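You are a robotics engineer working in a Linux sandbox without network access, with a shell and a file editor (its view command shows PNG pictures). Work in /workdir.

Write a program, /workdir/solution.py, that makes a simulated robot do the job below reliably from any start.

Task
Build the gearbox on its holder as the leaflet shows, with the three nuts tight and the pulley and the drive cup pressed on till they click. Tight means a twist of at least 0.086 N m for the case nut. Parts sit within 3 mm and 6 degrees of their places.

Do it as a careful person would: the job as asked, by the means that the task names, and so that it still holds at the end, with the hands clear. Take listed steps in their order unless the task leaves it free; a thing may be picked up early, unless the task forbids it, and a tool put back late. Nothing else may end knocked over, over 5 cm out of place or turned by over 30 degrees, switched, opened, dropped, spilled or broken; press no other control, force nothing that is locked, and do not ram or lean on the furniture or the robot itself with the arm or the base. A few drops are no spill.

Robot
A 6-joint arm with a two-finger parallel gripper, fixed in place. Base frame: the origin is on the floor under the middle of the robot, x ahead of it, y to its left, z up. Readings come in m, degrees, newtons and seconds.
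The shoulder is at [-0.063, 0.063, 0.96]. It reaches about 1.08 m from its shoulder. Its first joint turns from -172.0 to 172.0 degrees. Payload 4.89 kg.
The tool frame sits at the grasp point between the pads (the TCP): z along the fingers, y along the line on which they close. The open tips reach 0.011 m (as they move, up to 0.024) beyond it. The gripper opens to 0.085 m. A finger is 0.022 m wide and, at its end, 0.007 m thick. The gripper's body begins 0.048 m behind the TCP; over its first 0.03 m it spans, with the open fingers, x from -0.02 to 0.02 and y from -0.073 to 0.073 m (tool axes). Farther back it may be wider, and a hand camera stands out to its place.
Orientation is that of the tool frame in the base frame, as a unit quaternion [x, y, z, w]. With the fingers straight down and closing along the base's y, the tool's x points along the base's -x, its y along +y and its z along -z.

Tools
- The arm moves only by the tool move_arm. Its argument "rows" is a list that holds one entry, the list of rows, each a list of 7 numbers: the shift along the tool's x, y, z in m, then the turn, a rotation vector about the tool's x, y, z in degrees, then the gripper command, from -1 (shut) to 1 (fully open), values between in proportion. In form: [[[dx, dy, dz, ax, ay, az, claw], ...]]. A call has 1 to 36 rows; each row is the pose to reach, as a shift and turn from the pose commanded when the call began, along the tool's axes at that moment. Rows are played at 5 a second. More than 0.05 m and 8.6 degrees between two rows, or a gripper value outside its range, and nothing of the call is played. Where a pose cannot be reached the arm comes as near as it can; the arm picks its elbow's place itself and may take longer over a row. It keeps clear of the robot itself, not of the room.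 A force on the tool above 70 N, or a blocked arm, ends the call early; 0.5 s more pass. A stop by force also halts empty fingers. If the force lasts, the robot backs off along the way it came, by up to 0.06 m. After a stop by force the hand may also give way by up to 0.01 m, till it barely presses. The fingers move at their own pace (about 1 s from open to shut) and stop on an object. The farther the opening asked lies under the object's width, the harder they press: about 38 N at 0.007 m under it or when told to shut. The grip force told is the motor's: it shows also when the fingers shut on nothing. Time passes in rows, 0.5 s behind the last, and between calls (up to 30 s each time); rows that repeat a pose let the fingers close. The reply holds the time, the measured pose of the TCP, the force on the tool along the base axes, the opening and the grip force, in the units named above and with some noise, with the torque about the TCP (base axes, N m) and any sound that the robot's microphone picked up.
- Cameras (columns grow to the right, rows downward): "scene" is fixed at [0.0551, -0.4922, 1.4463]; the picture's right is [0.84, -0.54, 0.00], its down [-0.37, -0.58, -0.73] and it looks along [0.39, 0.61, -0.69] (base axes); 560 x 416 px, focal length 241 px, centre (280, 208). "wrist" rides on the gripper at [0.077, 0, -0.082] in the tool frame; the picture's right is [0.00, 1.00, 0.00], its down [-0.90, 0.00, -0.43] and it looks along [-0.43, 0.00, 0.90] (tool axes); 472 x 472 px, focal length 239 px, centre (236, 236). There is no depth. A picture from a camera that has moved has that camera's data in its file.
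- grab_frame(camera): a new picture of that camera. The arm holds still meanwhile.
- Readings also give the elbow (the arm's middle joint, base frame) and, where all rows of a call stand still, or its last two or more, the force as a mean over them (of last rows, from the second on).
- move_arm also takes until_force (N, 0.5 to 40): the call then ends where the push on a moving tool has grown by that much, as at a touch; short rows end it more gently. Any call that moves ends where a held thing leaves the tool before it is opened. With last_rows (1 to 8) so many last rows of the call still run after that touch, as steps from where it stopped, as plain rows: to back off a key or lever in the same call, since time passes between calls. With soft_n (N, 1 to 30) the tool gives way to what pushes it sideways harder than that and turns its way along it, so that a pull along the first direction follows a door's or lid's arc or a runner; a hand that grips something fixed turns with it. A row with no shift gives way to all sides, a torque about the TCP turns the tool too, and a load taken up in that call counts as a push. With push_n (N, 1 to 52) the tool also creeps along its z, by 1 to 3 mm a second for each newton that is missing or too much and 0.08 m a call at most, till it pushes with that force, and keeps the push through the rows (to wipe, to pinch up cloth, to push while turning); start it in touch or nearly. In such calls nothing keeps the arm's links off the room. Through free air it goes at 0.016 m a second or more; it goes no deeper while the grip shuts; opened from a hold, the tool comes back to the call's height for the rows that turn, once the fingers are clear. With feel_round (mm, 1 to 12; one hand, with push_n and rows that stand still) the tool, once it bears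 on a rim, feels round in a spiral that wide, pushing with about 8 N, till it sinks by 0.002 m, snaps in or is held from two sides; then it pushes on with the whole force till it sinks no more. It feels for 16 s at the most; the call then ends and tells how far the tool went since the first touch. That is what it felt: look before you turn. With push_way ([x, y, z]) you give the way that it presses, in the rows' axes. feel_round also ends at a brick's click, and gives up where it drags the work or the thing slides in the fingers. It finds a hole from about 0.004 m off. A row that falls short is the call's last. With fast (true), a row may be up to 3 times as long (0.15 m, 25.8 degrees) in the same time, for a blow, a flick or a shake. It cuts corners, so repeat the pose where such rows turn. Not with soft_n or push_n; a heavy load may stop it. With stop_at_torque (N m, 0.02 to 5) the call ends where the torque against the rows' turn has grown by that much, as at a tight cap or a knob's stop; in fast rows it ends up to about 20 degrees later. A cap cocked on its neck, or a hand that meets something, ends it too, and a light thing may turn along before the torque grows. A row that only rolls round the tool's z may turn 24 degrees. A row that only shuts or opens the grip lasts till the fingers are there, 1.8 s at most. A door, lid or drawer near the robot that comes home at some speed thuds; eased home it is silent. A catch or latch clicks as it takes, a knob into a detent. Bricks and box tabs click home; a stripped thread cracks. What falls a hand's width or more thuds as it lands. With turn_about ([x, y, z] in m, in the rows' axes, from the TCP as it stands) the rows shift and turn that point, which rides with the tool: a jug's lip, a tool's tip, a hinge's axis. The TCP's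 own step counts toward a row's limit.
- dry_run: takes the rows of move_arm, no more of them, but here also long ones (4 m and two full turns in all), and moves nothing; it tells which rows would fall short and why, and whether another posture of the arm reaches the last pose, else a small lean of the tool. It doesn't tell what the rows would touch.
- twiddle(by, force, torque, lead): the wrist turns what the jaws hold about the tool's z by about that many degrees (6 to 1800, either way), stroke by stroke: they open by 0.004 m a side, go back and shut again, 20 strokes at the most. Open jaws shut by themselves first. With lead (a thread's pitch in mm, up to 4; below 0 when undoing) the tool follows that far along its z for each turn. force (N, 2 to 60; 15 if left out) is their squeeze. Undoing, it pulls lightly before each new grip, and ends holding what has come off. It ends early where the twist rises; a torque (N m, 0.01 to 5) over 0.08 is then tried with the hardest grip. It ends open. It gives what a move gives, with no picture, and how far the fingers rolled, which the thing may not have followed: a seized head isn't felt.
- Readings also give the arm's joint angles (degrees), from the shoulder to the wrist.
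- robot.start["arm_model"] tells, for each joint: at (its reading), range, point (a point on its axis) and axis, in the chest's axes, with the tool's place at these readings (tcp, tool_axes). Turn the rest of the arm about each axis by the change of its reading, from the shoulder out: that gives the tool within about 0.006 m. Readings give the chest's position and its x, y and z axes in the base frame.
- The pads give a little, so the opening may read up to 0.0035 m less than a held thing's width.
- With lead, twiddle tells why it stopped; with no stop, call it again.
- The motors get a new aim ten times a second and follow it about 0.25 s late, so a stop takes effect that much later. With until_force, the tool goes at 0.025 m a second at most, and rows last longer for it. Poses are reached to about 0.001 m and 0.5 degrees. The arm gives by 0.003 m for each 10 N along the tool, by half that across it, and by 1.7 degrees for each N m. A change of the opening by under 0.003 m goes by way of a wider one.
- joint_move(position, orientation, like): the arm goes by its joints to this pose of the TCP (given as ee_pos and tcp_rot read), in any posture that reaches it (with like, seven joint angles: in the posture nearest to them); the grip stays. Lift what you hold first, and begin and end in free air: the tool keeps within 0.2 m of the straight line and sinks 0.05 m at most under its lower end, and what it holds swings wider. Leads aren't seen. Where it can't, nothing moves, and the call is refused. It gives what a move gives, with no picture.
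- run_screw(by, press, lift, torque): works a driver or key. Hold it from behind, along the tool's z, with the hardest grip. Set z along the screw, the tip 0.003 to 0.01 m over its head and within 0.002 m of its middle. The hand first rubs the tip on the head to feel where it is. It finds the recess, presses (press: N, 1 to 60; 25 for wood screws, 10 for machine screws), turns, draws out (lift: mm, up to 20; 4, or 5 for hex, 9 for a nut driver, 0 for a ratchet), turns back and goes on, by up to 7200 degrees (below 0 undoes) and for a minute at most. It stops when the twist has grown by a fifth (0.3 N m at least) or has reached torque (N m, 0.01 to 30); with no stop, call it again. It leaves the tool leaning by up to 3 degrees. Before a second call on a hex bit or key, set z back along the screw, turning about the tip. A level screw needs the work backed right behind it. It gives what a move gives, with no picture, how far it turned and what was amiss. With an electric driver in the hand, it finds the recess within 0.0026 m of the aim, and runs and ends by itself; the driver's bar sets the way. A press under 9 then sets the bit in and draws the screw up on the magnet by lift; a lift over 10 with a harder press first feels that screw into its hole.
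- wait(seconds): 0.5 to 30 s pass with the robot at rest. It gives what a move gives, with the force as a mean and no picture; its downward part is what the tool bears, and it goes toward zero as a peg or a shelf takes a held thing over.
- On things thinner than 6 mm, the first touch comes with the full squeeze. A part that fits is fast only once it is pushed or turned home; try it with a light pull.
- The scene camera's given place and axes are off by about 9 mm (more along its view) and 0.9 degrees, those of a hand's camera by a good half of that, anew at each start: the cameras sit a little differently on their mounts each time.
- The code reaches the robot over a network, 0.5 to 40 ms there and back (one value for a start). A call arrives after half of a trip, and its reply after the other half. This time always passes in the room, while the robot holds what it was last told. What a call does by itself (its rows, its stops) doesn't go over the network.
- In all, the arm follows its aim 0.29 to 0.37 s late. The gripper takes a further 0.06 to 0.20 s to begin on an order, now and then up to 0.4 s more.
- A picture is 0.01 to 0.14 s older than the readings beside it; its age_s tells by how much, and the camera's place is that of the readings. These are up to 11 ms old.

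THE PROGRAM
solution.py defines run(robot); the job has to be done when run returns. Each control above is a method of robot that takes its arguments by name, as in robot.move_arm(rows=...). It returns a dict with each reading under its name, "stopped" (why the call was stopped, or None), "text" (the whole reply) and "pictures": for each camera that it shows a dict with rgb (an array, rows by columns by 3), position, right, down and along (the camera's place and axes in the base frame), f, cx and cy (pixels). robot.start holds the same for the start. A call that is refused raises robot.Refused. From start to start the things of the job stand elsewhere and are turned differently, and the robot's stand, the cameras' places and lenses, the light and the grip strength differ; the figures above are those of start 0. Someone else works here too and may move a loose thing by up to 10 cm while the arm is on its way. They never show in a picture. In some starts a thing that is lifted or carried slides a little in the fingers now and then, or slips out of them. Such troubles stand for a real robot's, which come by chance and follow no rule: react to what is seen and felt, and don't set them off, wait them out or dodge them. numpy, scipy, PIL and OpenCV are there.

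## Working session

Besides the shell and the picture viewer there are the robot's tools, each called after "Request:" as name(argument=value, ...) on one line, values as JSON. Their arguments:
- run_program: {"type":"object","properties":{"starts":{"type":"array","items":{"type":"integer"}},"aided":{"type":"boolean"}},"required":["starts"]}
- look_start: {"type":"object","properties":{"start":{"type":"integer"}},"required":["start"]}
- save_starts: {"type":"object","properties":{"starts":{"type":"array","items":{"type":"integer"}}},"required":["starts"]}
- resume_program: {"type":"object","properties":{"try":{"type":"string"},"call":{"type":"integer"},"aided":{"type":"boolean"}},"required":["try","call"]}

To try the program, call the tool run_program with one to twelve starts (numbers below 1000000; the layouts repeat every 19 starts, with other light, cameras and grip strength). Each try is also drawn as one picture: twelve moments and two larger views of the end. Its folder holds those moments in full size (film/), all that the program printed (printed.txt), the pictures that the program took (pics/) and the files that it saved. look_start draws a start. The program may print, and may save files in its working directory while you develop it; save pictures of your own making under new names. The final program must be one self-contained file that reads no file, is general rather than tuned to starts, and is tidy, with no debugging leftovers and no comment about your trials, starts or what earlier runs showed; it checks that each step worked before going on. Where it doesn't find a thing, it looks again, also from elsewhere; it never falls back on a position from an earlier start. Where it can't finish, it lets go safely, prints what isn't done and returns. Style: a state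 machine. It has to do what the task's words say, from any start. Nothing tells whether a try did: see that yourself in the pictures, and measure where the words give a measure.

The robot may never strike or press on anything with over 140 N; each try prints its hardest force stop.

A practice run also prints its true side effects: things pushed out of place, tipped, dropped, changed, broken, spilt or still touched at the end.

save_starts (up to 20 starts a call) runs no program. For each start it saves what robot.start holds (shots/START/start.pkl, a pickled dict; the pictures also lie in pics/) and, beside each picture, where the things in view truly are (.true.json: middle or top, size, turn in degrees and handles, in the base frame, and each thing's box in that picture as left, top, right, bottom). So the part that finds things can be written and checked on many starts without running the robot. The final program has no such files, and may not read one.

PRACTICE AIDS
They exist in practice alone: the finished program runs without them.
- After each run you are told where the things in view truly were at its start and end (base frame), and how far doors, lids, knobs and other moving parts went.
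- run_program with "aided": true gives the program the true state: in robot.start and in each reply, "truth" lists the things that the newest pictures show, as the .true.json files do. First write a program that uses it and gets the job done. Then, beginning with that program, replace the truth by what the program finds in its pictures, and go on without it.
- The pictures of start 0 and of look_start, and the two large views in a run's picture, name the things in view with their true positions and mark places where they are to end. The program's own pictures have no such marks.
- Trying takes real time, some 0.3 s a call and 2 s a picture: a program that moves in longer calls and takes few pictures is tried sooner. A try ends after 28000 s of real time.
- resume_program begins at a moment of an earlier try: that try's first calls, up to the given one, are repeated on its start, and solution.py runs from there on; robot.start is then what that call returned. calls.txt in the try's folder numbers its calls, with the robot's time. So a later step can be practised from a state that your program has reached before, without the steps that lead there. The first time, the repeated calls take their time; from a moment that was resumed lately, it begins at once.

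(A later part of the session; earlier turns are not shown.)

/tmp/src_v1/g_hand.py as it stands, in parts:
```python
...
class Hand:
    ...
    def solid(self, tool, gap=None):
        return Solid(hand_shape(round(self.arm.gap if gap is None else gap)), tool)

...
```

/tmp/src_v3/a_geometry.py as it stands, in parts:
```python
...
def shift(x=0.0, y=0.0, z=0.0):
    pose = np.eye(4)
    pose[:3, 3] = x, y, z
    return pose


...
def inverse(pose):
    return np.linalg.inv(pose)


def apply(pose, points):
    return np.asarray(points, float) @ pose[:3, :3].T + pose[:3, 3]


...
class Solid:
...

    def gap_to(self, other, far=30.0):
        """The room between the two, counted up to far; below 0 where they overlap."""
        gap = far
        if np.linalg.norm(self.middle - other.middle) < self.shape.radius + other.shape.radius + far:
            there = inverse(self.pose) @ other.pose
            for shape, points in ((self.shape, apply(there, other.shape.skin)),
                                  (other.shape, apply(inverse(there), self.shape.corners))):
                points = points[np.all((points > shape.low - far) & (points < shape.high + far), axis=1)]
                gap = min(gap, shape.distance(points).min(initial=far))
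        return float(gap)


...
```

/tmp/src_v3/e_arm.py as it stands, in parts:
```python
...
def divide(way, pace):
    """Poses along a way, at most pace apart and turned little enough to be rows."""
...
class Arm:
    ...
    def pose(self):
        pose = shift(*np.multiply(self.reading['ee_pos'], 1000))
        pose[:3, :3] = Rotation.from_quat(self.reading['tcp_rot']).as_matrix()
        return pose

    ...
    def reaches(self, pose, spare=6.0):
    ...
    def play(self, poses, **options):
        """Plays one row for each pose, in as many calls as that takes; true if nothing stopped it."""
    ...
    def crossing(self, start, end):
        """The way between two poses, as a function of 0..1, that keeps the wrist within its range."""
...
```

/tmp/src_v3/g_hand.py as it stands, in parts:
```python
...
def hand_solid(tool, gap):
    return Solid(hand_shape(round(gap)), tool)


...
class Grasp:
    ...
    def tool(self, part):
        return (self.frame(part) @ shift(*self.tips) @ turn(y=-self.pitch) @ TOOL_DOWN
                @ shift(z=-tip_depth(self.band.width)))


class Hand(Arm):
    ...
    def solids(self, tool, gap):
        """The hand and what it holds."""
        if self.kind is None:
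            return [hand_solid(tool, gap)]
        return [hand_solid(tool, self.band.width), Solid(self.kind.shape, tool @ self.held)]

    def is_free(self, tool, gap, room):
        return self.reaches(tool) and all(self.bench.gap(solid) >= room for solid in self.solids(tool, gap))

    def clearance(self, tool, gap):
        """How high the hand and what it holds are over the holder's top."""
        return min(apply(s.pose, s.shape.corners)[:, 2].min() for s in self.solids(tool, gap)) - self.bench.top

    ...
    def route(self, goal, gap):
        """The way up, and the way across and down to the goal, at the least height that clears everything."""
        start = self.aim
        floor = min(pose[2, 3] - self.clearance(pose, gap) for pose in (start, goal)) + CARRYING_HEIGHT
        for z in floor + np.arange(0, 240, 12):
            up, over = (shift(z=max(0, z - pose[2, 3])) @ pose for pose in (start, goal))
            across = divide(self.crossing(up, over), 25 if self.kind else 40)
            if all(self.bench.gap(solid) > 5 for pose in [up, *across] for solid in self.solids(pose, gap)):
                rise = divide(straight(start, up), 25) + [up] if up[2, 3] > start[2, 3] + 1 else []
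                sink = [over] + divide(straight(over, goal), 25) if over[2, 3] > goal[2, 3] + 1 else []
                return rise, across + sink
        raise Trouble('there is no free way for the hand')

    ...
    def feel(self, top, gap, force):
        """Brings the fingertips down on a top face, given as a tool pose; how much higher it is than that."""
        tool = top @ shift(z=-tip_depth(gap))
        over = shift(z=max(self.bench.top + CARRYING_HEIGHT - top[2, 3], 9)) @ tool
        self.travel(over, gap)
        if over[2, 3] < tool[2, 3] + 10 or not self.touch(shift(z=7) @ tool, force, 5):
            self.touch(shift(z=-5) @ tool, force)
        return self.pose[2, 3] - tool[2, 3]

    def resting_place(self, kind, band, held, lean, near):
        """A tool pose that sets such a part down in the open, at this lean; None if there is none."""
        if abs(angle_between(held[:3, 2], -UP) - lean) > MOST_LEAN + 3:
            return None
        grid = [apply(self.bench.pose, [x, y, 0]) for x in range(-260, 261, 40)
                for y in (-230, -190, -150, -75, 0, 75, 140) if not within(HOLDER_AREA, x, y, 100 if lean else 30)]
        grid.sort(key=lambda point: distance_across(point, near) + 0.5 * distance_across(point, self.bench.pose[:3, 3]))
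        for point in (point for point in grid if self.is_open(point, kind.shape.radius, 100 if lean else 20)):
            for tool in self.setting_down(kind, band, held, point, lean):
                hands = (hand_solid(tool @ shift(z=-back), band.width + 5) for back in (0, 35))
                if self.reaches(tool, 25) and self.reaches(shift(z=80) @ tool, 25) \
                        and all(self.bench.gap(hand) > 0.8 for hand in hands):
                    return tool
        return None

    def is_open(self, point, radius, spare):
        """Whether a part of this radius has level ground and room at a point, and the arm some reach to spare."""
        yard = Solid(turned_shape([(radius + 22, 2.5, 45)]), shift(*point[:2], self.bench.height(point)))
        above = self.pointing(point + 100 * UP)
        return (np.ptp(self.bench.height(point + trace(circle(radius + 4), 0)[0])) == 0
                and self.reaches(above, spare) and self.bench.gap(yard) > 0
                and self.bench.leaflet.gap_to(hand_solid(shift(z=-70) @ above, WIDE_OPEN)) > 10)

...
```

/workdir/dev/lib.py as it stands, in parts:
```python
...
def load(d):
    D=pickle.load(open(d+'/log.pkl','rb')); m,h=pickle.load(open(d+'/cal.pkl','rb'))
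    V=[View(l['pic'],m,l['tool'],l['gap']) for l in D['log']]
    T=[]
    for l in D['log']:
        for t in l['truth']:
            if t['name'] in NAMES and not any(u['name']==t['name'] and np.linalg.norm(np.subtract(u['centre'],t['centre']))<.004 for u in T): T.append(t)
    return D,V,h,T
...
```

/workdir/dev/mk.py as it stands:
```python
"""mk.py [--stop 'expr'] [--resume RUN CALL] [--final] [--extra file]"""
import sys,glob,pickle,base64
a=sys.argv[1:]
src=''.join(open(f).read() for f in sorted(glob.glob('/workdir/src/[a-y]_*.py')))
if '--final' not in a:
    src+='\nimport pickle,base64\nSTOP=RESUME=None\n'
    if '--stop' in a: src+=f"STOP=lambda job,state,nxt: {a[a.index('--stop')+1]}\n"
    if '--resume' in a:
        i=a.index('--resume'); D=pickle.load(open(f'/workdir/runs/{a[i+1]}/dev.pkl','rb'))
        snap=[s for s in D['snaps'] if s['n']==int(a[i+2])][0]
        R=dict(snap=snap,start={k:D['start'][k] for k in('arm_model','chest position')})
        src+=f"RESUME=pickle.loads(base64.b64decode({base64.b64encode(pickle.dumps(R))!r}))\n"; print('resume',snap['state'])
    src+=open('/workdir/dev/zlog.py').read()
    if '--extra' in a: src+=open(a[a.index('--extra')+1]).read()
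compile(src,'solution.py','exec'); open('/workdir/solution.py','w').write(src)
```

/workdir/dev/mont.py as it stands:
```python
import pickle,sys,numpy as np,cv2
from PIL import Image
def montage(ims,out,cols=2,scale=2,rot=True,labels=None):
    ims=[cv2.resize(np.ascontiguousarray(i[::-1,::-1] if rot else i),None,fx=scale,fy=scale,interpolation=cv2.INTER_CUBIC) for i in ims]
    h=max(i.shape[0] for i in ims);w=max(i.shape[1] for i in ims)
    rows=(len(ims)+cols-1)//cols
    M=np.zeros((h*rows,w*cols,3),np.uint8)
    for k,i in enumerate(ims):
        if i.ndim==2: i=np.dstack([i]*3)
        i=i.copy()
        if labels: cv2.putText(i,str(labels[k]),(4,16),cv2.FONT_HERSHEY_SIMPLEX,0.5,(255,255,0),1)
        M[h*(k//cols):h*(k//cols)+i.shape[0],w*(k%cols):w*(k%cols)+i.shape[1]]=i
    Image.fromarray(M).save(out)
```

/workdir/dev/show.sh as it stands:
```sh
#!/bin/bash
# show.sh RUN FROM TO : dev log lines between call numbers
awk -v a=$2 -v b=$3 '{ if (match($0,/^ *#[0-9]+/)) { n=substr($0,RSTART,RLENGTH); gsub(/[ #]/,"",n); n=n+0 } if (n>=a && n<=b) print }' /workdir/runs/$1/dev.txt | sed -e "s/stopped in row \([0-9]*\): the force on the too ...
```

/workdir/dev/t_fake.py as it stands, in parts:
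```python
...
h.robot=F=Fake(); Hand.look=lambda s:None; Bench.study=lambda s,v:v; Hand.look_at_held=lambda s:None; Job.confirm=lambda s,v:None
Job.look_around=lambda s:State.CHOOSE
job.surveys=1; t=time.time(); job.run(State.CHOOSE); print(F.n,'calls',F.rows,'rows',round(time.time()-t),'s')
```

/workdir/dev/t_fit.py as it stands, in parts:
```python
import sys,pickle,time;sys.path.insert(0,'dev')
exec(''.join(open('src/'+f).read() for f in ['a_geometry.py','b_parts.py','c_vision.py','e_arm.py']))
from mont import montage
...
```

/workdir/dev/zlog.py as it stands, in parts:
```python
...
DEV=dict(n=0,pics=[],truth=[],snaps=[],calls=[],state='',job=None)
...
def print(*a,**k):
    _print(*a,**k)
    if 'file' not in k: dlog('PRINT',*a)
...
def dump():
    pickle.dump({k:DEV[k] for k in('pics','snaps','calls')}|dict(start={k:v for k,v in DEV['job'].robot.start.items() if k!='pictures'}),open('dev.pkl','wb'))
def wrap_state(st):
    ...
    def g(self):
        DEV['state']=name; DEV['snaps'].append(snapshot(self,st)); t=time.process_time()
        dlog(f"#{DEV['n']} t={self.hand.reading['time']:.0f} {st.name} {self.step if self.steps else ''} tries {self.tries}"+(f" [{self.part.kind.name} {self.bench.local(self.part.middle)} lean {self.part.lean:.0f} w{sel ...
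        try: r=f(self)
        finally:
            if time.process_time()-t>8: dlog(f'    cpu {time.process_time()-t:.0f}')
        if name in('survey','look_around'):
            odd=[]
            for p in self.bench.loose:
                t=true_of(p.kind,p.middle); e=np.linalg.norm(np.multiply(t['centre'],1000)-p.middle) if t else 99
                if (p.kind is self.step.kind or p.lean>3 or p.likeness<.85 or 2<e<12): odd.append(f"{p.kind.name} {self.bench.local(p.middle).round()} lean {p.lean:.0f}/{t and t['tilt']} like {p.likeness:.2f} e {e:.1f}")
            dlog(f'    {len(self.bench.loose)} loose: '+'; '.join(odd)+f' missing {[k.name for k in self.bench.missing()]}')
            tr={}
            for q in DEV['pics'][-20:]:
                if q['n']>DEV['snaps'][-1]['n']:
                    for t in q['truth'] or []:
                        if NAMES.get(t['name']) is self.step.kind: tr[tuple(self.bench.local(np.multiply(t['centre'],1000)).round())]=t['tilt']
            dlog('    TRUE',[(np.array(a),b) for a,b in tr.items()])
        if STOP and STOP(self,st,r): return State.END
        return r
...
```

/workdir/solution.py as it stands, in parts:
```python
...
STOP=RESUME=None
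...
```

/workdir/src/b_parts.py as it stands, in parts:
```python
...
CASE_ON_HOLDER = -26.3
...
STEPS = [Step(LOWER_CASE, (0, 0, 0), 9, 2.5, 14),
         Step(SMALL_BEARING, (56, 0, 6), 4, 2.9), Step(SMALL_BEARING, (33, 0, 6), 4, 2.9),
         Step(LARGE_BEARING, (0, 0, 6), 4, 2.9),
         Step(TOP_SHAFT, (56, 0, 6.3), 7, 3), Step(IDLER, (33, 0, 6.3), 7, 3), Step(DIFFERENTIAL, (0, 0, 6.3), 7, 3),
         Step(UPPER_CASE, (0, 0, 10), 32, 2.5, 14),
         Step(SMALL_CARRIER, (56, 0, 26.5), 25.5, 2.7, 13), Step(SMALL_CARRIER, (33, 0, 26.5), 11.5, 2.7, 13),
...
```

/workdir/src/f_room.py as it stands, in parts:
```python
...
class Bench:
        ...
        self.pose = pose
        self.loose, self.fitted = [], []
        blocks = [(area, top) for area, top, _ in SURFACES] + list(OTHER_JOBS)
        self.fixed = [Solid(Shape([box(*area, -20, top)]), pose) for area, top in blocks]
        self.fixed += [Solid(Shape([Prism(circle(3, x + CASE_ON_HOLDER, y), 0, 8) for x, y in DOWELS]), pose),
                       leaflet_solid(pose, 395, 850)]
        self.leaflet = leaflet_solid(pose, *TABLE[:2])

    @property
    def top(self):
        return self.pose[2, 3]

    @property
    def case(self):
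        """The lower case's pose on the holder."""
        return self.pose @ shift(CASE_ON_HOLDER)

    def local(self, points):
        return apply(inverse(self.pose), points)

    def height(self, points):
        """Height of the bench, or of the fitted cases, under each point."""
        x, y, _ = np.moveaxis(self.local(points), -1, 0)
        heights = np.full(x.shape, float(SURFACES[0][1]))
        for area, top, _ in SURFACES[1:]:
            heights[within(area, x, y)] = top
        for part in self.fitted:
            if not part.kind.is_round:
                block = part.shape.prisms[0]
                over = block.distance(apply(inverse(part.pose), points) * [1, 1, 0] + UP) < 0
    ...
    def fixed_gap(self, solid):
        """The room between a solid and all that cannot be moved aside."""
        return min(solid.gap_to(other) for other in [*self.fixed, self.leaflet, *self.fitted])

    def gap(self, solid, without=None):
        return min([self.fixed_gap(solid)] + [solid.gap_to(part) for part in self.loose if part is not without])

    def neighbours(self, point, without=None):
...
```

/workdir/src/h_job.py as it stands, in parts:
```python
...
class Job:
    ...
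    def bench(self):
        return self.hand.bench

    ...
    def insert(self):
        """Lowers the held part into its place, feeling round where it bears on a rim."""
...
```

```bash
cd /workdir; sed -i 's/^Job.look_around=lambda/shows_bore=lambda v,p:False\nJob.look_around=lambda/' dev/t_fake.py; python dev/t_fake.py 0; for d in runs/020*; do echo "== $d $(grep '^#' $d/dev.txt | tail -1 | cut -c1-60)"; grep "PRINT\|aside True\|push_n" $d/dev.txt | cut -c1-170; done
```

```text
The gearbox is built.
313 calls 2736 rows 9 s
== runs/020_start57 #273 t=492 INSERT differential gear at 0, 0 mm tries 0
PRINT pick: the fingers did not close on the large bearing
== runs/020_start58 #239 t=435 PICK differential gear at 0, 0 mm tries 0 [differ
    #232 {'push_n': 10, 'feel_round': 2.5} tcp [33.2 -0.5 48. ] F [1.7 1.  5.3] Tz 0.01 w 7.5 None 
== runs/020_start61 #248 t=417 INSERT idler gear at 33, 0 mm tries 0
    #261 {'push_n': 10, 'feel_round': 2.5} tcp [34.7  1.8 62.7] F [-0.2  0.5  5.8] Tz -0.02 w 7.6 None 
    #274 {'push_n': 10, 'feel_round': 2.5} tcp [32.9  0.1 49.6] F [ 0.3 -1.   2.5] Tz -0.02 w 7.6 stopped in row 3: it sank and bears again, or is held from two sides; th
== runs/020_start63 #265 t=463 PICK differential gear at 0, 0 mm tries 0 [differ
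    #88 {'push_n': 10, 'feel_round': 2.5} tcp [16.5 -0.  20.7] F [1.1 0.6 6. ] Tz 1.08 w 53.7 None 
    #148 {'push_n': 10, 'feel_round': 2.5} tcp [33.7  0.  34.1] F [0.8 2.6 1.2] Tz 0.01 w 16.1 stopped in row 3: it sank and bears again, or is held from two sides; the c
== runs/020_start64 #276 t=505 INSERT upper case at 0, 0 mm tries 1
#247 t=451 PICK upper case at 0, 0 mm tries 0 [upper case [278.6  88.5   3.1] lean 1 w53.5 p20 c13.3 play 14 aside True]
== runs/020_start65 #331 t=561 PICK small carrier at 33, 0 mm tries 0 [small car
== runs/020_start67 #326 t=552 INSERT upper case at 0, 0 mm tries 0
    #81 {'push_n': 10, 'feel_round': 2.5} tcp [18.4 -0.1 22.4] F [ 0.1 -0.8  2.7] Tz -0.05 w 53.5 stopped in row 3: it sank and bears again, or is held from two sides; th
#249 t=433 PICK differential gear at 0, 0 mm tries 0 [differential gear [-275.9  148.6   14.5] lean 0 w38.8 p20 c8.7 play 14 aside True]
== runs/020_start68 #303 t=522 PICK differential gear at 0, 0 mm tries 0 [differ
#56 t=98 PICK lower case at 0, 0 mm tries 0 [differential gear [ 44.4 -10.3  22.5] lean 0 w10 p0 c0.0 play 14 aside True]
== runs/020_start69 #291 t=496 PICK upper case at 0, 0 mm tries 0 [upper case [ 
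    #262 {'push_n': 10, 'feel_round': 2.5} tcp [32.8  0.6 49.5] F [0.  0.1 2.7] Tz -0.04 w 7.7 stopped in row 3: it sank and bears again, or is held from two sides; the c
== runs/020_start70 #294 t=553 INSERT differential gear at 0, 0 mm tries 1
#146 t=276 PICK large bearing at 0, 0 mm tries 0 [large bearing [-156.4  159.5   -4.7] lean 0 w24 p10 c2.9 play 14 aside True]
PRINT set_aside: the large bearing slipped out of the fingers
    #253 {'push_n': 10, 'feel_round': 2.5} tcp [33.9  0.8 48.4] F [0.2 3.8 6.6] Tz 0.01 w 7.5 None 
#260 t=494 PICK differential gear at 0, 0 mm tries 0 [differential gear [-231.4  144.8   14.6] lean 29 w10 p45 c12.0 play 14 aside True]
== runs/020_start71 #386 t=631 PICK small carrier at 33, 0 mm tries 1 [small car
#361 t=589 PICK small carrier at 33, 0 mm tries 0 [small carrier [135.  151.2  -2. ] lean 0 w20.4 p10 c6.3 play 14 aside True]
PRINT pick: the small carrier is not where it was
== runs/020_start74 #280 t=496 PICK small carrier at 56, 0 mm tries 0 [small car
    #119 {'push_n': 10, 'feel_round': 2.5} tcp [56.4 -0.5 34.5] F [ 0.7 -0.2  0.5] Tz -0.01 w 15.5 stopped in row 3: it sank and bears again, or is held from two sides; t
```

```bash
cd /workdir; dev/show.sh 020_start61 230 280; echo; dev/show.sh 020_start63 50 150;  echo; dev/show.sh 020_start57 135 200; echo;  dev/show.sh 020_start58 205 240; echo; dev/show.sh 020_start70 146 260
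```

```text
#231 t=392 CHECK top shaft at 56, 0 mm tries 0
    #233 {uf: 4} tcp [56.9  0.5 76. ] F [-1.1 -0.3  0.3] Tz 0.0 w 0.0 TOUCH r9 
    felt 0.8
#233 t=396 PICK idler gear at 33, 0 mm tries 0 [idler gear [-252.5 -160.5    5.5] lean 0 w7.0 p0 c0.0 play 14 aside False]
    refit moved [-0.1  0.2 -0. ] like 1.12 lean 0.0 err [-0.  -0.4 -0.9] tilt 0
    refit moved [-0.  0. -0.] like 0.98 lean 0.0 err [-0.  -0.4 -0.9] tilt 0
    gripped w 7.6
#248 t=417 INSERT idler gear at 33, 0 mm tries 0
    held [-0.2 -0.  42.9] axis [   0.3    0.  -100. ] w 7.6 err [ 0.5  0.3 -0.1] tilt 0
    #260 {uf: 5} tcp [32.1  1.8 62.7] F [0.  0.2 3.1] Tz -0.03 w 7.6 TOUCH r3 
    #261 {'push_n': 10, 'feel_round': 2.5} tcp [34.7  1.8 62.7] F [-0.2  0.5  5.8] Tz -0.02 w 7.6 None 
    held [-1.2  0.  42.9] axis [   0.2    0.  -100. ] w 7.6 err [-1.3  0.3  0.3] tilt 6
    #273 {uf: 5} tcp [35.  -3.  56.1] F [ 0.1 -0.5  0.9] Tz 0.01 w 7.6 TOUCH r1 
    #274 {'push_n': 10, 'feel_round': 2.5} tcp [32.9  0.1 49.6] F [ 0.3 -1.   2.5] Tz -0.02 w 7.6 stopped in row 3: it sank and bears again, or is held from two sides; the commanded pose is now the me

#56 t=99 PICK lower case at 0, 0 mm tries 0 [lower case [  71.8 -174.8    9.8] lean 0 w53.5 p0 c0.0 play 14 aside False]
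    refit moved [-0.1  0.4  0.3] like 1.04 lean 1.1 err [0.2 0.3 0.1] tilt 0 yaw -0.3
    refit moved [-0.  -0.1 -0.1] like 1.04 lean 0.6 err [ 0.2  0.2 -0. ] tilt 0 yaw -0.3
    gripped w 53.7
#75 t=158 INSERT lower case at 0, 0 mm tries 0
    held [-0.2  0.2 22.6] axis [   0.2   -0.1 -100. ] w 53.7 err [0.4 0.3 0.2] tilt 1 yaw 0.4
    #87 {uf: 5} tcp [18.2  0.3 27.6] F [-0.7  0.1 -1.9] Tz 0.04 w 53.7 TOUCH r7 
    #88 {'push_n': 10, 'feel_round': 2.5} tcp [16.5 -0.  20.7] F [1.1 0.6 6. ] Tz 1.08 w 53.7 None 
#91 t=199 CHECK lower case at 0, 0 mm tries 0
    #95 {uf: 4} tcp [60.7  0.7 34.1] F [ 1.  -0.9  0.4] Tz 0.01 w 13.5 TOUCH r6 
    felt -0.0
#95 t=206 PICK small bearing at 56, 0 mm tries 0 [small bearing [-282.9  -58.2   -4.6] lean 0 w16 p0 c0.0 play 14 aside False]
    refit moved [0.1 0.1 0. ] like 1.23 lean 0.0 err [ 0.4 -0.1  0.4] tilt 0
    refit moved [-0. -0.  0.] like 1.03 lean 0.0 err [ 0.4 -0.1  0.4] tilt 0
    gripped w 15.5
#110 t=230 INSERT small bearing at 56, 0 mm tries 0
    held [ 0.2  0.1 27.1] axis [   0.3    0.  -100. ] w 15.5 err [-0.5 -0.2  0.3] tilt 0
    #122 {uf: 5} tcp [55.  -0.5 34.3] F [-1.5 -0.2  1.1] Tz 0.01 w 15.5 TOUCH r7 
#125 t=251 CHECK small bearing at 56, 0 mm tries 0
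    #129 {uf: 4} tcp [55.7  0.7 36.7] F [ 0.1 -0.5  0.6] Tz 0.03 w 0.0 TOUCH r8 
    felt 0.1
#129 t=258 PICK small bearing at 33, 0 mm tries 0 [small bearing [ 7.8 95.4 -4.6] lean 0 w16 p0 c0.0 play 14 aside False]
    refit moved [0.4 0.  0. ] like 1.22 lean 0.0 err [0.7 0.4 0.4] tilt 0
    refit moved [-0.   0.1  0. ] like 1.09 lean 0.0 err [0.7 0.5 0.4] tilt 0
    gripped w 16.1
#142 t=278 INSERT small bearing at 33, 0 mm tries 0
    held [ 0.1  0.1 28. ] axis [   0.5    0.  -100. ] w 16.1 err [-0.1 -0.1  0.6] tilt 2
    #147 {uf: 5} tcp [32.7  0.3 36.9] F [-0.2  0.1  0.6] Tz 0.01 w 16.1 TOUCH r6 
    #148 {'push_n': 10, 'feel_round': 2.5} tcp [33.7  0.  34.1] F [0.8 2.6 1.2] Tz 0.01 w 16.1 stopped in row 3: it sank and bears again, or is held from two sides; the commanded pose is now the measu

    #140 {uf: 5} tcp [33.9  0.3 36. ] F [-0.1 -0.1  0.5] Tz 0.02 w 15.8 TOUCH r7 
#143 t=270 CHECK small bearing at 33, 0 mm tries 0
    #147 {uf: 4} tcp [33.4  0.7 36.6] F [0.3 0.2 0.5] Tz -0.01 w 0.0 TOUCH r7 
    felt 0.0
#147 t=277 PICK large bearing at 0, 0 mm tries 0 [large bearing [   2.8 -163.9   -6.6] lean 0 w24 p0 c0.0 play 14 aside False]
    refit moved [ 0.3 -0.1  0. ] like 1.19 lean 0.0 err [ 0.1 -0.2  0.4] tilt 0
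    refit moved [-0.  0.  0.] like 0.64 lean 0.0 err [ 17.1 -78.2   0.4] tilt 0
PRINT pick: the fingers did not close on the large bearing
#160 t=298 LOOK_AROUND large bearing at 0, 0 mm tries 1
    13 loose: top shaft [-19. 118.  15.] lean 0/None like 0.83 e 99.0; large bearing [ -76. -181.   -7.] lean 0/0 like 1.06 e 0.4 missing []
    TRUE [(array([ -75., -181.,   -7.]), 0)]
#179 t=330 PICK large bearing at 0, 0 mm tries 1 [large bearing [ -75.5 -180.6   -6.6] lean 0 w24 p0 c0.0 play 14 aside False]
    refit moved [ 0.1  0.  -0. ] like 1.19 lean 0.0 err [0.1 0.1 0.4] tilt 0
    refit moved [ 0. -0.  0.] like 1.14 lean 0.0 err [0.2 0.1 0.4] tilt 0
    gripped w 23.7
#190 t=356 INSERT large bearing at 0, 0 mm tries 1
    held [-0.6  0.2 26.6] axis [   0.2   -0.  -100. ] w 23.7 err [0.1 0.4 0. ] tilt 0

    #206 {uf: 4} tcp [56.2 -0.1 75.5] F [-0.2 -0.3  0.4] Tz 0.01 w 0.2 TOUCH r9 
    felt 0.3
#206 t=369 PICK idler gear at 33, 0 mm tries 0 [idler gear [191.9  85.5   7.5] lean 0 w7.0 p0 c0.0 play 14 aside False]
    refit moved [0.2 0.2 0. ] like 1.04 lean 0.0 err [ 0.6  0.9 -0.4] tilt 0
    refit moved [-0.5 -0.6 -0. ] like 0.96 lean 0.0 err [ 0.1  0.4 -0.4] tilt 0
    gripped w 7.5
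#219 t=389 INSERT idler gear at 33, 0 mm tries 0
    held [ 0.3  0.1 42.5] axis [  -0.2    0.1 -100. ] w 7.5 err [ 0.   0.5 -0.2] tilt 0
    #231 {uf: 5} tcp [32.7  0.8 53.5] F [-0.5 -0.1  0.2] Tz 0.03 w 7.5 TOUCH r7 
    #232 {'push_n': 10, 'feel_round': 2.5} tcp [33.2 -0.5 48. ] F [1.7 1.  5.3] Tz 0.01 w 7.5 None 
#235 t=429 CHECK idler gear at 33, 0 mm tries 0
    #239 {uf: 4} tcp [32.2  1.  61.7] F [-0.3  0.   0.4] Tz -0.02 w 0.0 TOUCH r8 
    felt 0.5
#239 t=435 PICK differential gear at 0, 0 mm tries 0 [differential gear [33.4 78.5 14.5] lean 0 w10 p0 c0.0 play 14 aside False]
    refit moved [ 0.2 -0.2 -0. ] like 0.92 lean 0.0 err [ 0.7  0.  -0.4] tilt 0
    refit moved [-0.6 -0.  -0. ] like 0.93 lean 0.0 err [ 0.1  0.  -0.4] tilt 0

    #146 {uf: 4} tcp [33.2 -0.7 36.7] F [ 0.1  0.1 -0.6] Tz 0.0 w 0.4 TOUCH r8 
    felt 0.1
#146 t=276 PICK large bearing at 0, 0 mm tries 0 [large bearing [-156.4  159.5   -4.7] lean 0 w24 p10 c2.9 play 14 aside True]
    refit moved [-0.3 -0.  -0. ] like 1.07 lean 0.0 err [0.1 0.3 0.4] tilt 0
    refit moved [0.1 0.  0. ] like 1.11 lean 0.0 err [0.2 0.3 0.4] tilt 0
    gripped w 23.6
#162 t=299 SET_ASIDE large bearing at 0, 0 mm tries 0
    held [ 7.9  0.1 26.9] axis [-17.2  -0.  -98.5] w 23.6 err [-0.1  0.7  0.5] tilt 0
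    #165 {} tcp [  5.3 143.8  36.3] F [ 0.3 -0.4 -0.3] Tz 0.02 w 0.0 stopped in row 12: the held thing left the tool; the commanded pose is now the measured one 
PRINT set_aside: the large bearing slipped out of the fingers
#165 t=305 LOOK_AROUND large bearing at 0, 0 mm tries 2
    cpu 11
    13 loose: differential gear [-231.  145.   15.] lean 29/29 like 0.92 e 1.0; large bearing [-24. 141.  -5.] lean 0/None like 1.12 e 99.0 missing []
    TRUE [(array([-24., 141.,  -5.]), 0)]
#184 t=337 PICK large bearing at 0, 0 mm tries 2 [large bearing [-24.1 141.   -4.6] lean 0 w24 p0 c0.0 play 14 aside False]
    refit moved [-0.1 -0.  -0. ] like 1.09 lean 0.0 err [-0.1 -0.1  0.4] tilt 0
    refit moved [-0.1  0.1 -0. ] like 1.12 lean 0.0 err [-0.2  0.   0.4] tilt 0
    gripped w 23.7
#193 t=365 INSERT large bearing at 0, 0 mm tries 2
    held [-0.5 -0.  26.8] axis [   0.8   -0.  -100. ] w 23.7 err [-0.5 -0.5  0.5] tilt 0
    #205 {uf: 5} tcp [ 0.4 -0.2 33.8] F [ 0.4 -0.1  0. ] Tz 0.0 w 23.7 TOUCH r8 
#208 t=387 CHECK large bearing at 0, 0 mm tries 2
    #212 {uf: 4} tcp [ 0.  -0.4 36.7] F [-0.2  0.1  0.7] Tz 0.01 w 0.0 TOUCH r8 
    felt 0.1
#212 t=394 PICK top shaft at 56, 0 mm tries 0 [top shaft [13.4 61.4 14.5] lean 0 w7.0 p0 c0.0 play 14 aside False]
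    refit moved [ 0. -0. -0.] like 1.05 lean 0.0 err [ 0.3  0.5 -0.4] tilt 0
    refit moved [-0. -0. -0.] like 0.93 lean 0.0 err [ 0.3  0.5 -0.4] tilt 0
    gripped w 7.6
#222 t=413 INSERT top shaft at 56, 0 mm tries 0
    held [ 0.3 -0.  42.4] axis [   0.4   -0.1 -100. ] w 7.6 err [-0.  -0.5 -0.3] tilt 0
    #234 {uf: 5} tcp [55.2 -0.5 49.1] F [0.4 0.  0.6] Tz 0.01 w 7.6 TOUCH r10 
#237 t=435 CHECK top shaft at 56, 0 mm tries 0
    #239 {uf: 4} tcp [56.1  0.  75.6] F [0.  0.3 0.2] Tz 0.0 w 0.0 TOUCH r9 
    felt 0.4
#239 t=439 PICK idler gear at 33, 0 mm tries 0 [idler gear [-122.9  -31.1    7.5] lean 0 w7.0 p0 c0.0 play 14 aside False]
    refit moved [-0.  -0.2 -0. ] like 1.14 lean 0.0 err [-0.2  0.4 -0.4] tilt 0
    refit moved [-0.   0.1  0. ] like 1.01 lean 0.0 err [-0.2  0.5 -0.4] tilt 0
    gripped w 7.5
#248 t=456 INSERT idler gear at 33, 0 mm tries 0
    held [-0.8  0.  43.1] axis [   0.6   -0.  -100. ] w 7.5 err [-0.6 -0.4  0.3] tilt 0
    #252 {uf: 5} tcp [33.2 -0.3 53.9] F [-0.6  0.1 -0.4] Tz 0.0 w 7.5 TOUCH r8 
    #253 {'push_n': 10, 'feel_round': 2.5} tcp [33.9  0.8 48.4] F [0.2 3.8 6.6] Tz 0.01 w 7.5 None 
#256 t=488 CHECK idler gear at 33, 0 mm tries 0
    #260 {uf: 4} tcp [32.5  0.3 61.3] F [-0.3 -0.6  0.2] Tz 0.0 w 0.0 TOUCH r8 
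    felt 0.1
#260 t=494 PICK differential gear at 0, 0 mm tries 0 [differential gear [-231.4  144.8   14.6] lean 29 w10 p45 c12.0 play 14 aside True]
    refit moved [-0.7 -0.3  1. ] like 0.91 lean 29.6 err [-0.1  0.   1.7] tilt 29
    refit moved [-0.1 -0.   0.1] like 0.94 lean 29.5 err [-0.2 -0.   1.8] tilt 29
    gripped w 11.3
```

```bash
cd /workdir; cat dev/calls.py; ls runs/020_start61; python dev/calls.py 019_start47 104 135 2>&1 | cut -c1-200 | head -50
```

```text
exec(open('/workdir/dev/lib.py').read())
D=pickle.load(open(f'/workdir/runs/{sys.argv[1]}/dev.pkl','rb')); a,b=int(sys.argv[2]),int(sys.argv[3])
B=[s for s in D['snaps'] if s['bench']][-1]['bench']['pose']@shift(CASE_ON_HOLDER)
for n,name,opts,rows,o in D['calls']:
    if a<=n<=b:
        T=shift(*np.multiply(o['ee_pos'],1000)); T[:3,:3]=Rotation.from_quat(o['tcp_rot']).as_matrix(); T=inverse(B)@T
        print(n,f"t{o['time']:.0f}",rows,*opts.values(),T[:3,3].round(1),f"h{heading(T[:3,1]):.0f} lean{angle_between(T[:3,2],-UP):.1f}",'F',np.array(o['force']),'T',o['ft_torque'][2],f"w{1000*o['gripper_width']:.1f} g{o['grasp_force']}",(o['stopped'] or '')[:60])
if len(sys.argv)>4: print([c[4]['text'] for c in D['calls'] if c[0]==int(sys.argv[4])][0])
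dev.txt
pics
printed.txt
solution.py
104 t193 8 5 [56.3  0.2 34.2] h-90 lean0.2 F [-0.3  0.2 -0.1] T 0.0 w16.1 g43.0 stopped in row 7: the force on the tool changed by as much a
105 t194 2 [56.2  0.2 34.1] h-90 lean0.2 F [-0.5 -0.5  0.1] T 0.02 w21.4 g0.1 
106 t196 7 [56.   0.2 39.4] h-90 lean0.2 F [ 0.4 -0.3  0.6] T 0.01 w21.4 g0.0 
107 t198 6 [55.9  0.2 45.9] h-90 lean0.2 F [-0.5  0.4  0.2] T -0.01 w21.4 g0.1 
108 t200 3 [56.3 -1.  73.5] h-90 lean0.2 F [ 0.2  0.7 -0.1] T -0.03 w21.4 g0.2 
109 t202 6 [55.4  0.1 74.6] h-90 lean0.2 F [ 0.1  0.1 -0.1] T 0.0 w0.0 g31.1 
110 t205 7 4 [56.2  0.9 44.4] h-90 lean0.2 F [ 0.6 -0.1  0.8] T 0.01 w0.0 g31.5 
111 t207 8 4 [55.8  0.4 36.7] h-90 lean0.2 F [ 0.1 -0.3  1.1] T 0.01 w0.0 g31.4 stopped in row 8: the force on the tool changed by as much a
112 t209 3 [55.8  0.6 73.8] h-90 lean0.2 F [-0.1  0.3  0.5] T -0.01 w0.0 g31.1 
113 t213 15 [-254.3  183.8   93.8] h-149 lean19.8 F [-0.1 -0.7  0.4] T 0.02 w30.2 g0.1 
115 t216 8 [-226.7  135.6   73.2] h-150 lean20.0 F [-0.5 -0.1  0. ] T 0.01 w30.2 g0.2 
116 t218 8 [-233.1  145.9   34.1] h-150 lean20.0 F [-0.5  0.5  0.2] T 0.02 w30.2 g0.1 
118 t221 6 [-232.9  147.    34.2] h-150 lean20.0 F [ 0.  -0.1  0. ] T 0.02 w30.2 g0.2 
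119 t222 1 [-233.1  146.2   34.3] h-150 lean20.0 F [-0.3 -1.   0.3] T 0.0 w30.2 g0.0 
120 t224 5 6 [-236.   150.2   20.8] h-150 lean20.0 F [-0.6 -0.4 -0.1] T 0.02 w30.2 g0.0 
121 t225 1 [-236.   150.2   20.8] h-150 lean20.0 F [ 1.2  0.  -0.4] T 0.03 w30.2 g0.0 
122 t226 1 [-236.   150.1   20.1] h-150 lean20.0 F [ 0.2 -0.1  0.4] T -0.02 w30.2 g0.0 
123 t227 1 [-236.   150.9   20.9] h-150 lean20.0 F [-0.8 -0.5  0.1] T 0.01 w30.2 g0.1 
124 t229 2 [-236.1  151.    20.9] h-150 lean20.0 F [-0.2 -0.7 -0.3] T -0.03 w15.9 g42.8 
125 t232 8 [-235.9  151.8   32.1] h-150 lean20.0 F [ 0.7 -0.4 -0.6] T -0.01 w15.9 g42.4 
126 t234 9 [-235.9  151.6   78.3] h-150 lean20.0 F [ 0.7 -0.5 -0.7] T 0.01 w15.9 g42.6 
128 t239 15 [-153.6   -0.9   33.3] h-140 lean20.0 F [ 0.4 -0.1 -0.4] T 0.0 w15.9 g42.6 
129 t242 12 3 [-153.3   -1.1   20.8] h-140 lean20.0 F [ 0.9 -1.2  0.4] T 0.03 w15.9 g43.0 stopped in row 11: the force on the tool changed by as much 
130 t243 2 [-153.3   -1.1   20.8] h-140 lean20.0 F [-0.6  0.2  0.5] T 0.0 w20.7 g0.1 
131 t245 7 [-152.8   -2.4   25.5] h-140 lean20.0 F [-0.2  0.2 -0.2] T -0.01 w20.7 g0.0 
132 t248 7 [-150.4   -4.2   34.5] h-140 lean20.0 F [-0.2  1.5 -0.6] T 0.04 w20.7 g0.1 
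133 t250 3 [-150.1   -4.3   73.9] h-140 lean20.0 F [-0.3  0.2  0.4] T -0.01 w20.7 g0.1 
134 t253 11 [-212.    12.3   73.8] h-104 lean0.0 F [-0.1  0.6  0.6] T -0.03 w29.6 g0.0 
```

```bash
cd /workdir; cat > /tmp/st.py <<'EOF'
exec(open('/workdir/dev/lib.py').read())
import os
for name in ['017_start4','017_start16','017_start9']:
    D=pickle.load(open(f'/workdir/runs/{name}/dev.pkl','rb')); S=D['snaps']
    B=[s for s in S if s['bench']][-1]['bench']['pose']@shift(CASE_ON_HOLDER); print(name)
    k=0
    for s,e in zip(S,S[1:]):
        if s['state']=='INSERT' and k<6:
            k+=1; seat=np.array(STEPS[s['steps'][0]].place); out=[]
            for n,nm,opts,rows,o in D['calls']:
                if s['n']+1<n<=e['n'] and (rows==1 or opts or not out):
                    p=apply(inverse(B),np.multiply(o['ee_pos'],1000))-seat; out.append(f"{'T' if opts else ''}({p[0]:.1f},{p[1]:.1f},{p[2]:.1f})")
            print('  ',s['kind'],' '.join(out))
EOF
python /tmp/st.py; cat dev/settle.py | head -30
```

```text
017_start4
   lower case (17.9,0.4,33.3) (17.7,-0.5,33.1) (17.7,-0.5,32.8) (17.9,0.5,33.6) (17.9,0.5,33.6) (18.8,-0.6,33.4) (17.7,-0.4,33.3) (17.7,-0.3,33.4) (18.7,-0.4,33.9) T(18.1,0.1,22.5)
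   small bearing (0.3,0.5,32.4) (0.3,0.5,32.4) (1.2,0.2,33.4) (-0.1,0.4,32.4) (1.0,-0.6,32.4) (1.2,0.3,32.2) (0.1,-0.5,32.3) (0.1,0.3,32.3) (0.1,0.3,32.3) T(0.9,0.1,28.2)
   small bearing (0.6,-0.4,34.0) (0.7,0.9,33.1) (0.5,-0.2,33.0) (0.5,-0.2,32.9) (1.7,-0.2,32.9) (0.6,-0.2,32.8) (0.6,0.7,32.9) (0.6,0.7,33.0) (0.6,-0.4,33.9) T(1.2,0.4,29.9) T(0.8,-0.8,28.3)
   large bearing (-0.3,-0.2,31.3) (-0.4,-0.3,32.3) (-0.4,-0.2,32.3) (0.5,0.9,31.2) (-0.4,-0.1,31.3) (-0.4,-0.1,31.3) (0.8,0.9,31.3) (-0.4,0.1,31.4) T(-1.0,0.6,27.9)
   top shaft (0.9,-0.2,51.9) (-0.2,-0.0,51.8) (0.8,-0.4,52.0) (0.8,-0.4,52.1) (-0.3,0.9,50.7) (0.8,-0.1,51.4) (0.2,0.9,51.4) (0.7,-0.2,51.3) (0.8,-0.4,52.1) T(-0.3,0.4,43.3)
   idler gear (1.4,0.1,51.1) (0.5,0.1,51.1) T(0.6,-0.1,42.9)
017_start16
   lower case (17.1,0.4,33.2) (17.6,-0.3,32.8) (18.6,-0.5,33.5) (17.9,-0.4,32.4) T(17.5,0.0,22.1)
   small bearing (-1.3,-0.1,32.3) (-0.3,-0.2,32.2) T(0.5,0.0,28.3)
   small bearing (-0.9,-0.3,31.9) (-0.0,-0.3,32.9) (-0.9,0.1,31.8) (0.3,0.0,31.8) (0.3,0.0,31.8) (0.3,0.0,31.8) (-1.1,-0.2,31.7) (0.1,0.1,31.7) T(0.2,0.2,28.0)
   large bearing (-0.3,0.1,32.3) T(-0.1,-0.4,27.9)
   top shaft (-0.2,-0.4,52.1) (-0.2,-0.4,52.1) (0.7,-0.5,51.8) (0.7,-0.5,51.7) (0.7,0.7,52.9) (0.5,-0.2,51.8) T(-0.0,0.5,43.7)
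   idler gear (1.0,-1.0,51.5) (0.9,0.2,51.4) (0.9,0.2,51.4) (0.9,0.2,50.3) (1.2,0.0,51.3) T(1.0,0.1,42.8)
017_start9
   lower case (17.1,-0.1,33.1) (17.1,0.0,33.1) (18.5,-0.2,32.8) (18.7,0.7,32.7) (17.4,-0.3,32.4) (17.5,-0.2,32.4) (18.5,0.6,32.9) (17.6,0.4,32.4) (18.5,0.3,32.2) T(18.5,0.2,27.2) T(20.2,0.0,20.0)
   small bearing (-1.1,-0.1,32.4) (-0.1,-0.4,32.3) (-0.1,-0.4,32.3) (-0.9,0.8,33.1) (0.1,-0.3,32.1) (0.1,-0.3,32.1) (-0.0,0.8,33.0) (0.1,-0.1,32.0) (0.2,0.0,32.1) T(-0.1,-0.1,28.2)
   small bearing (0.1,-0.3,31.9) (0.1,-0.2,32.0) T(0.2,-0.0,27.9)
   large bearing (1.1,0.1,33.5) T(0.8,0.4,27.9)
   top shaft (0.2,-0.5,52.4) (0.3,-0.3,51.2) (0.3,-0.3,51.3) (1.3,0.2,52.3) (0.4,0.4,52.2) (0.5,0.4,52.1) (-0.1,-0.7,52.1) (0.2,0.3,51.0) (1.3,0.0,51.8) T(0.3,0.4,43.7)
   idler gear (-0.4,-0.4,50.8) (0.8,0.7,51.7) (-0.4,-0.3,50.5) (0.7,-0.6,51.6) (-0.5,-0.4,50.4) (-0.3,0.7,51.3) (-0.6,-0.2,51.5) (0.3,-0.6,51.6) (0.2,-0.4,50.3) T(-0.4,0.9,43.1)

def run(robot):
    arm=Arm(robot); np.set_printoptions(suppress=True,precision=1,linewidth=300)
    arm.take=lambda r:(setattr(arm,'reading',r),r)[1]
    V=[View(robot.start['pictures']['scene'])]
    B,sc=match_bench(V,shift(0,0,750),1100,np.arange(0,360,6),20)
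    err=lambda: arm.pose[:3,3]-T[:3,3]
    for mode in ('hold1','hold5','ease','trim'):
      print(mode)
      for k,(p,spin) in enumerate([((0,0,200),0),((-200,-100,150),0),((200,50,120),60),((-100,0,120),-70)]):
        T=arm.pointing(apply(B,p),spin); path=arm.crossing(arm.aim,T)
        r=arm.divide(path,45)
        if mode=='ease':
            n=len(r); r=r[:-1]+[path(1-f/n) for f in(.45,.18,.06,.02)]+[T]
        arm.play(r+[T]); out=[err()]
        for i in range(5):
            if mode=='trim': arm.play([shift(*(-.7*err()))@arm.aim])
            else: arm.play([T]*(5 if mode=='hold5' else 1))
            out+=[err()]
        print(*out)
```

```bash
cd /workdir; python - <<'EOF'
import glob,numpy as np,sys
sys.path.insert(0,'dev')
from mont import montage
from PIL import Image
F=sorted(glob.glob('runs/020_start61/pics/*_wrist.png'),key=lambda f:int(f.split('/')[-1].split('_')[0]))[-4:]
print(F)
montage([np.array(Image.open(f).convert('RGB'))[130:400,100:370] for f in F],'pics/v61.png',cols=4,scale=2,rot=False)
EOF
dev/show.sh 020_start61 185 235
```

```text
['runs/020_start61/pics/268_wrist.png', 'runs/020_start61/pics/272_wrist.png', 'runs/020_start61/pics/284_wrist.png', 'runs/020_start61/pics/299_wrist.png']
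    #187 {uf: 5} tcp [ 0.2  0.8 35.8] F [-0.7 -0.3  0.7] Tz -0.02 w 23.7 TOUCH r6 
#190 t=332 CHECK large bearing at 0, 0 mm tries 0
    #194 {uf: 4} tcp [-0.9  0.  37.1] F [-0.2  0.   0.5] Tz -0.01 w 0.0 TOUCH r8 
    felt 0.5
#194 t=339 PICK top shaft at 56, 0 mm tries 0 [top shaft [ 12.  -52.7  14.5] lean 0 w7.0 p0 c0.0 play 14 aside False]
    refit moved [-0.1  0.  -0. ] like 1.12 lean 0.0 err [ 0.1  0.1 -0.9] tilt 0
    refit moved [ 0.1 -0.   0. ] like 0.87 lean 0.0 err [ 0.2  0.  -0.9] tilt 0
    gripped w 7.6
#216 t=369 INSERT top shaft at 56, 0 mm tries 0
    held [ 0.3  0.  42.4] axis [  -0.1    0.  -100. ] w 7.6 err [-0.8  0.3  0.6] tilt 0
    #228 {uf: 5} tcp [54.8 -0.2 48.8] F [ 0.4 -0.1  1.1] Tz 0.0 w 7.6 TOUCH r10 
#231 t=392 CHECK top shaft at 56, 0 mm tries 0
    #233 {uf: 4} tcp [56.9  0.5 76. ] F [-1.1 -0.3  0.3] Tz 0.0 w 0.0 TOUCH r9 
    felt 0.8
#233 t=396 PICK idler gear at 33, 0 mm tries 0 [idler gear [-252.5 -160.5    5.5] lean 0 w7.0 p0 c0.0 play 14 aside False]
    refit moved [-0.1  0.2 -0. ] like 1.12 lean 0.0 err [-0.  -0.4 -0.9] tilt 0
    refit moved [-0.  0. -0.] like 0.98 lean 0.0 err [-0.  -0.4 -0.9] tilt 0
    gripped w 7.6
```

View /workdir/pics/v61.png

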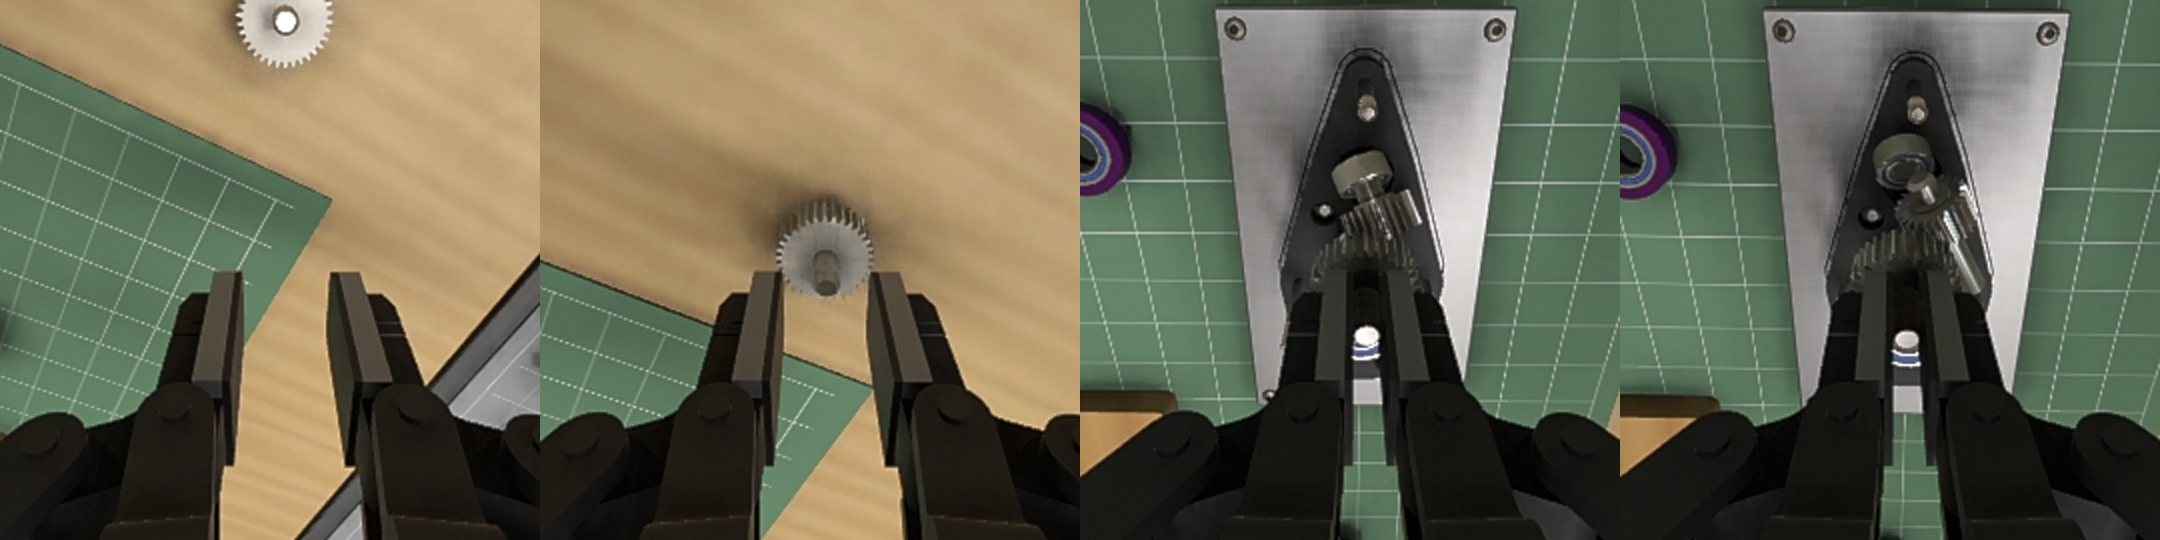

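```bash
cd /workdir; cat > dev/ed.py <<'EOF'
def sub(f,a,b,n=1):
    s=open('/workdir/src/'+f).read(); assert s.count(a)>=1,(f,a)
    if n: assert s.count(a)==n,(f,a,s.count(a))
    open('/workdir/src/'+f,'w').write(s.replace(a,b))
EOF
python - <<'EOF'
exec(open('/workdir/dev/ed.py').read())
sub('a_geometry.py','''    def gap_to(self, other, far=30.0):
        """The room between the two, counted up to far; below 0 where they overlap."""
        gap = far
        if np.linalg.norm(self.middle - other.middle) < self.shape.radius + other.shape.radius + far:
            there = inverse(self.pose) @ other.pose
''','''    @property
    def bottom(self):
        return float((self.shape.corners @ self.pose[2, :3]).min() + self.pose[2, 3])

    @property
    def top(self):
        return float((self.shape.corners @ self.pose[2, :3]).max() + self.pose[2, 3])

    def gap_to(self, other, far=30.0):
        """The room between the two, counted up to far; below 0 where they overlap."""
        gap = far
        if np.linalg.norm(self.middle - other.middle) < self.shape.radius + other.shape.radius + far:
            there = inverse(self.pose) @ other.pose
''')
sub('f_room.py','''    def gap(self, solid, without=None):
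        return min([self.fixed_gap(solid)] + [solid.gap_to(part) for part in self.loose if part is not without])
''','''    def has_room(self, solids, room):
        """Whether all these solids keep that far from everything."""
        floor = min(solid.bottom for solid in solids) - room
        things = [thing for thing in (*self.fitted, *self.loose, *self.fixed, self.leaflet) if thing.top > floor]
        return all(solid.gap_to(thing, room + 1) > room for thing in things for solid in solids)
''')
sub('g_hand.py',"self.reaches(tool) and all(self.bench.gap(solid) >= room for solid in self.solids(tool, gap))","self.reaches(tool) and self.bench.has_room(self.solids(tool, gap), room)")
sub('g_hand.py',"min(apply(s.pose, s.shape.corners)[:, 2].min() for s in self.solids(tool, gap)) - self.bench.top","min(solid.bottom for solid in self.solids(tool, gap)) - self.bench.top")
sub('g_hand.py','''            across = divide(self.crossing(up, over), 25 if self.kind else 40)
            if all(self.bench.gap(solid) > 5 for pose in [up, *across] for solid in self.solids(pose, gap)):
''','''            way = self.crossing(up, over)
            swept = [solid for pose in [up, *divide(way, 12)] for solid in self.solids(pose, gap)]
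            if self.bench.has_room(self.solids(up, self.gap) + swept, 5):
''')
sub('g_hand.py',"return rise, across + sink","return rise, divide(way, 25 if self.kind else 40) + sink")
sub('g_hand.py','''        return self.pose[2, 3] - tool[2, 3]
''','''        higher = self.pose[2, 3] - tool[2, 3]
        self.play([shift(z=z) @ self.aim for z in (3, 10)])
        return higher
''')
sub('g_hand.py','''                hands = (hand_solid(tool @ shift(z=-back), band.width + 5) for back in (0, 35))
                if self.reaches(tool, 25) and self.reaches(shift(z=80) @ tool, 25) \\
                        and all(self.bench.gap(hand) > 0.8 for hand in hands):
''','''                hands = [hand_solid(tool @ shift(z=-back), band.width + 5) for back in (0, 35)]
                if self.reaches(tool, 25) and self.reaches(shift(z=80) @ tool, 25) and self.bench.has_room(hands, 0.8):
''')
sub('g_hand.py',"self.bench.gap(yard) > 0","self.bench.has_room([yard], 0)")
EOF
grep -n "\.gap(" src/*.py dev/t_*.py dev/drops.py
python - <<'EOF'
s=open('/workdir/dev/zlog.py').read()
s=s.replace("        if STOP and STOP(self,st,r)","        if len(DEV['snaps'])%6==0: dump()\n        if STOP and STOP(self,st,r)")
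open('/workdir/dev/zlog.py','w').write(s)
EOF
python dev/t_fake.py 0;python dev/t_fake.py 7
```

```text
The gearbox is built.
327 calls 2770 rows 7 s
The gearbox is built.
340 calls 2818 rows 8 s
```

```bash
cd /workdir; python dev/mk.py
```

```text
(no output)
```

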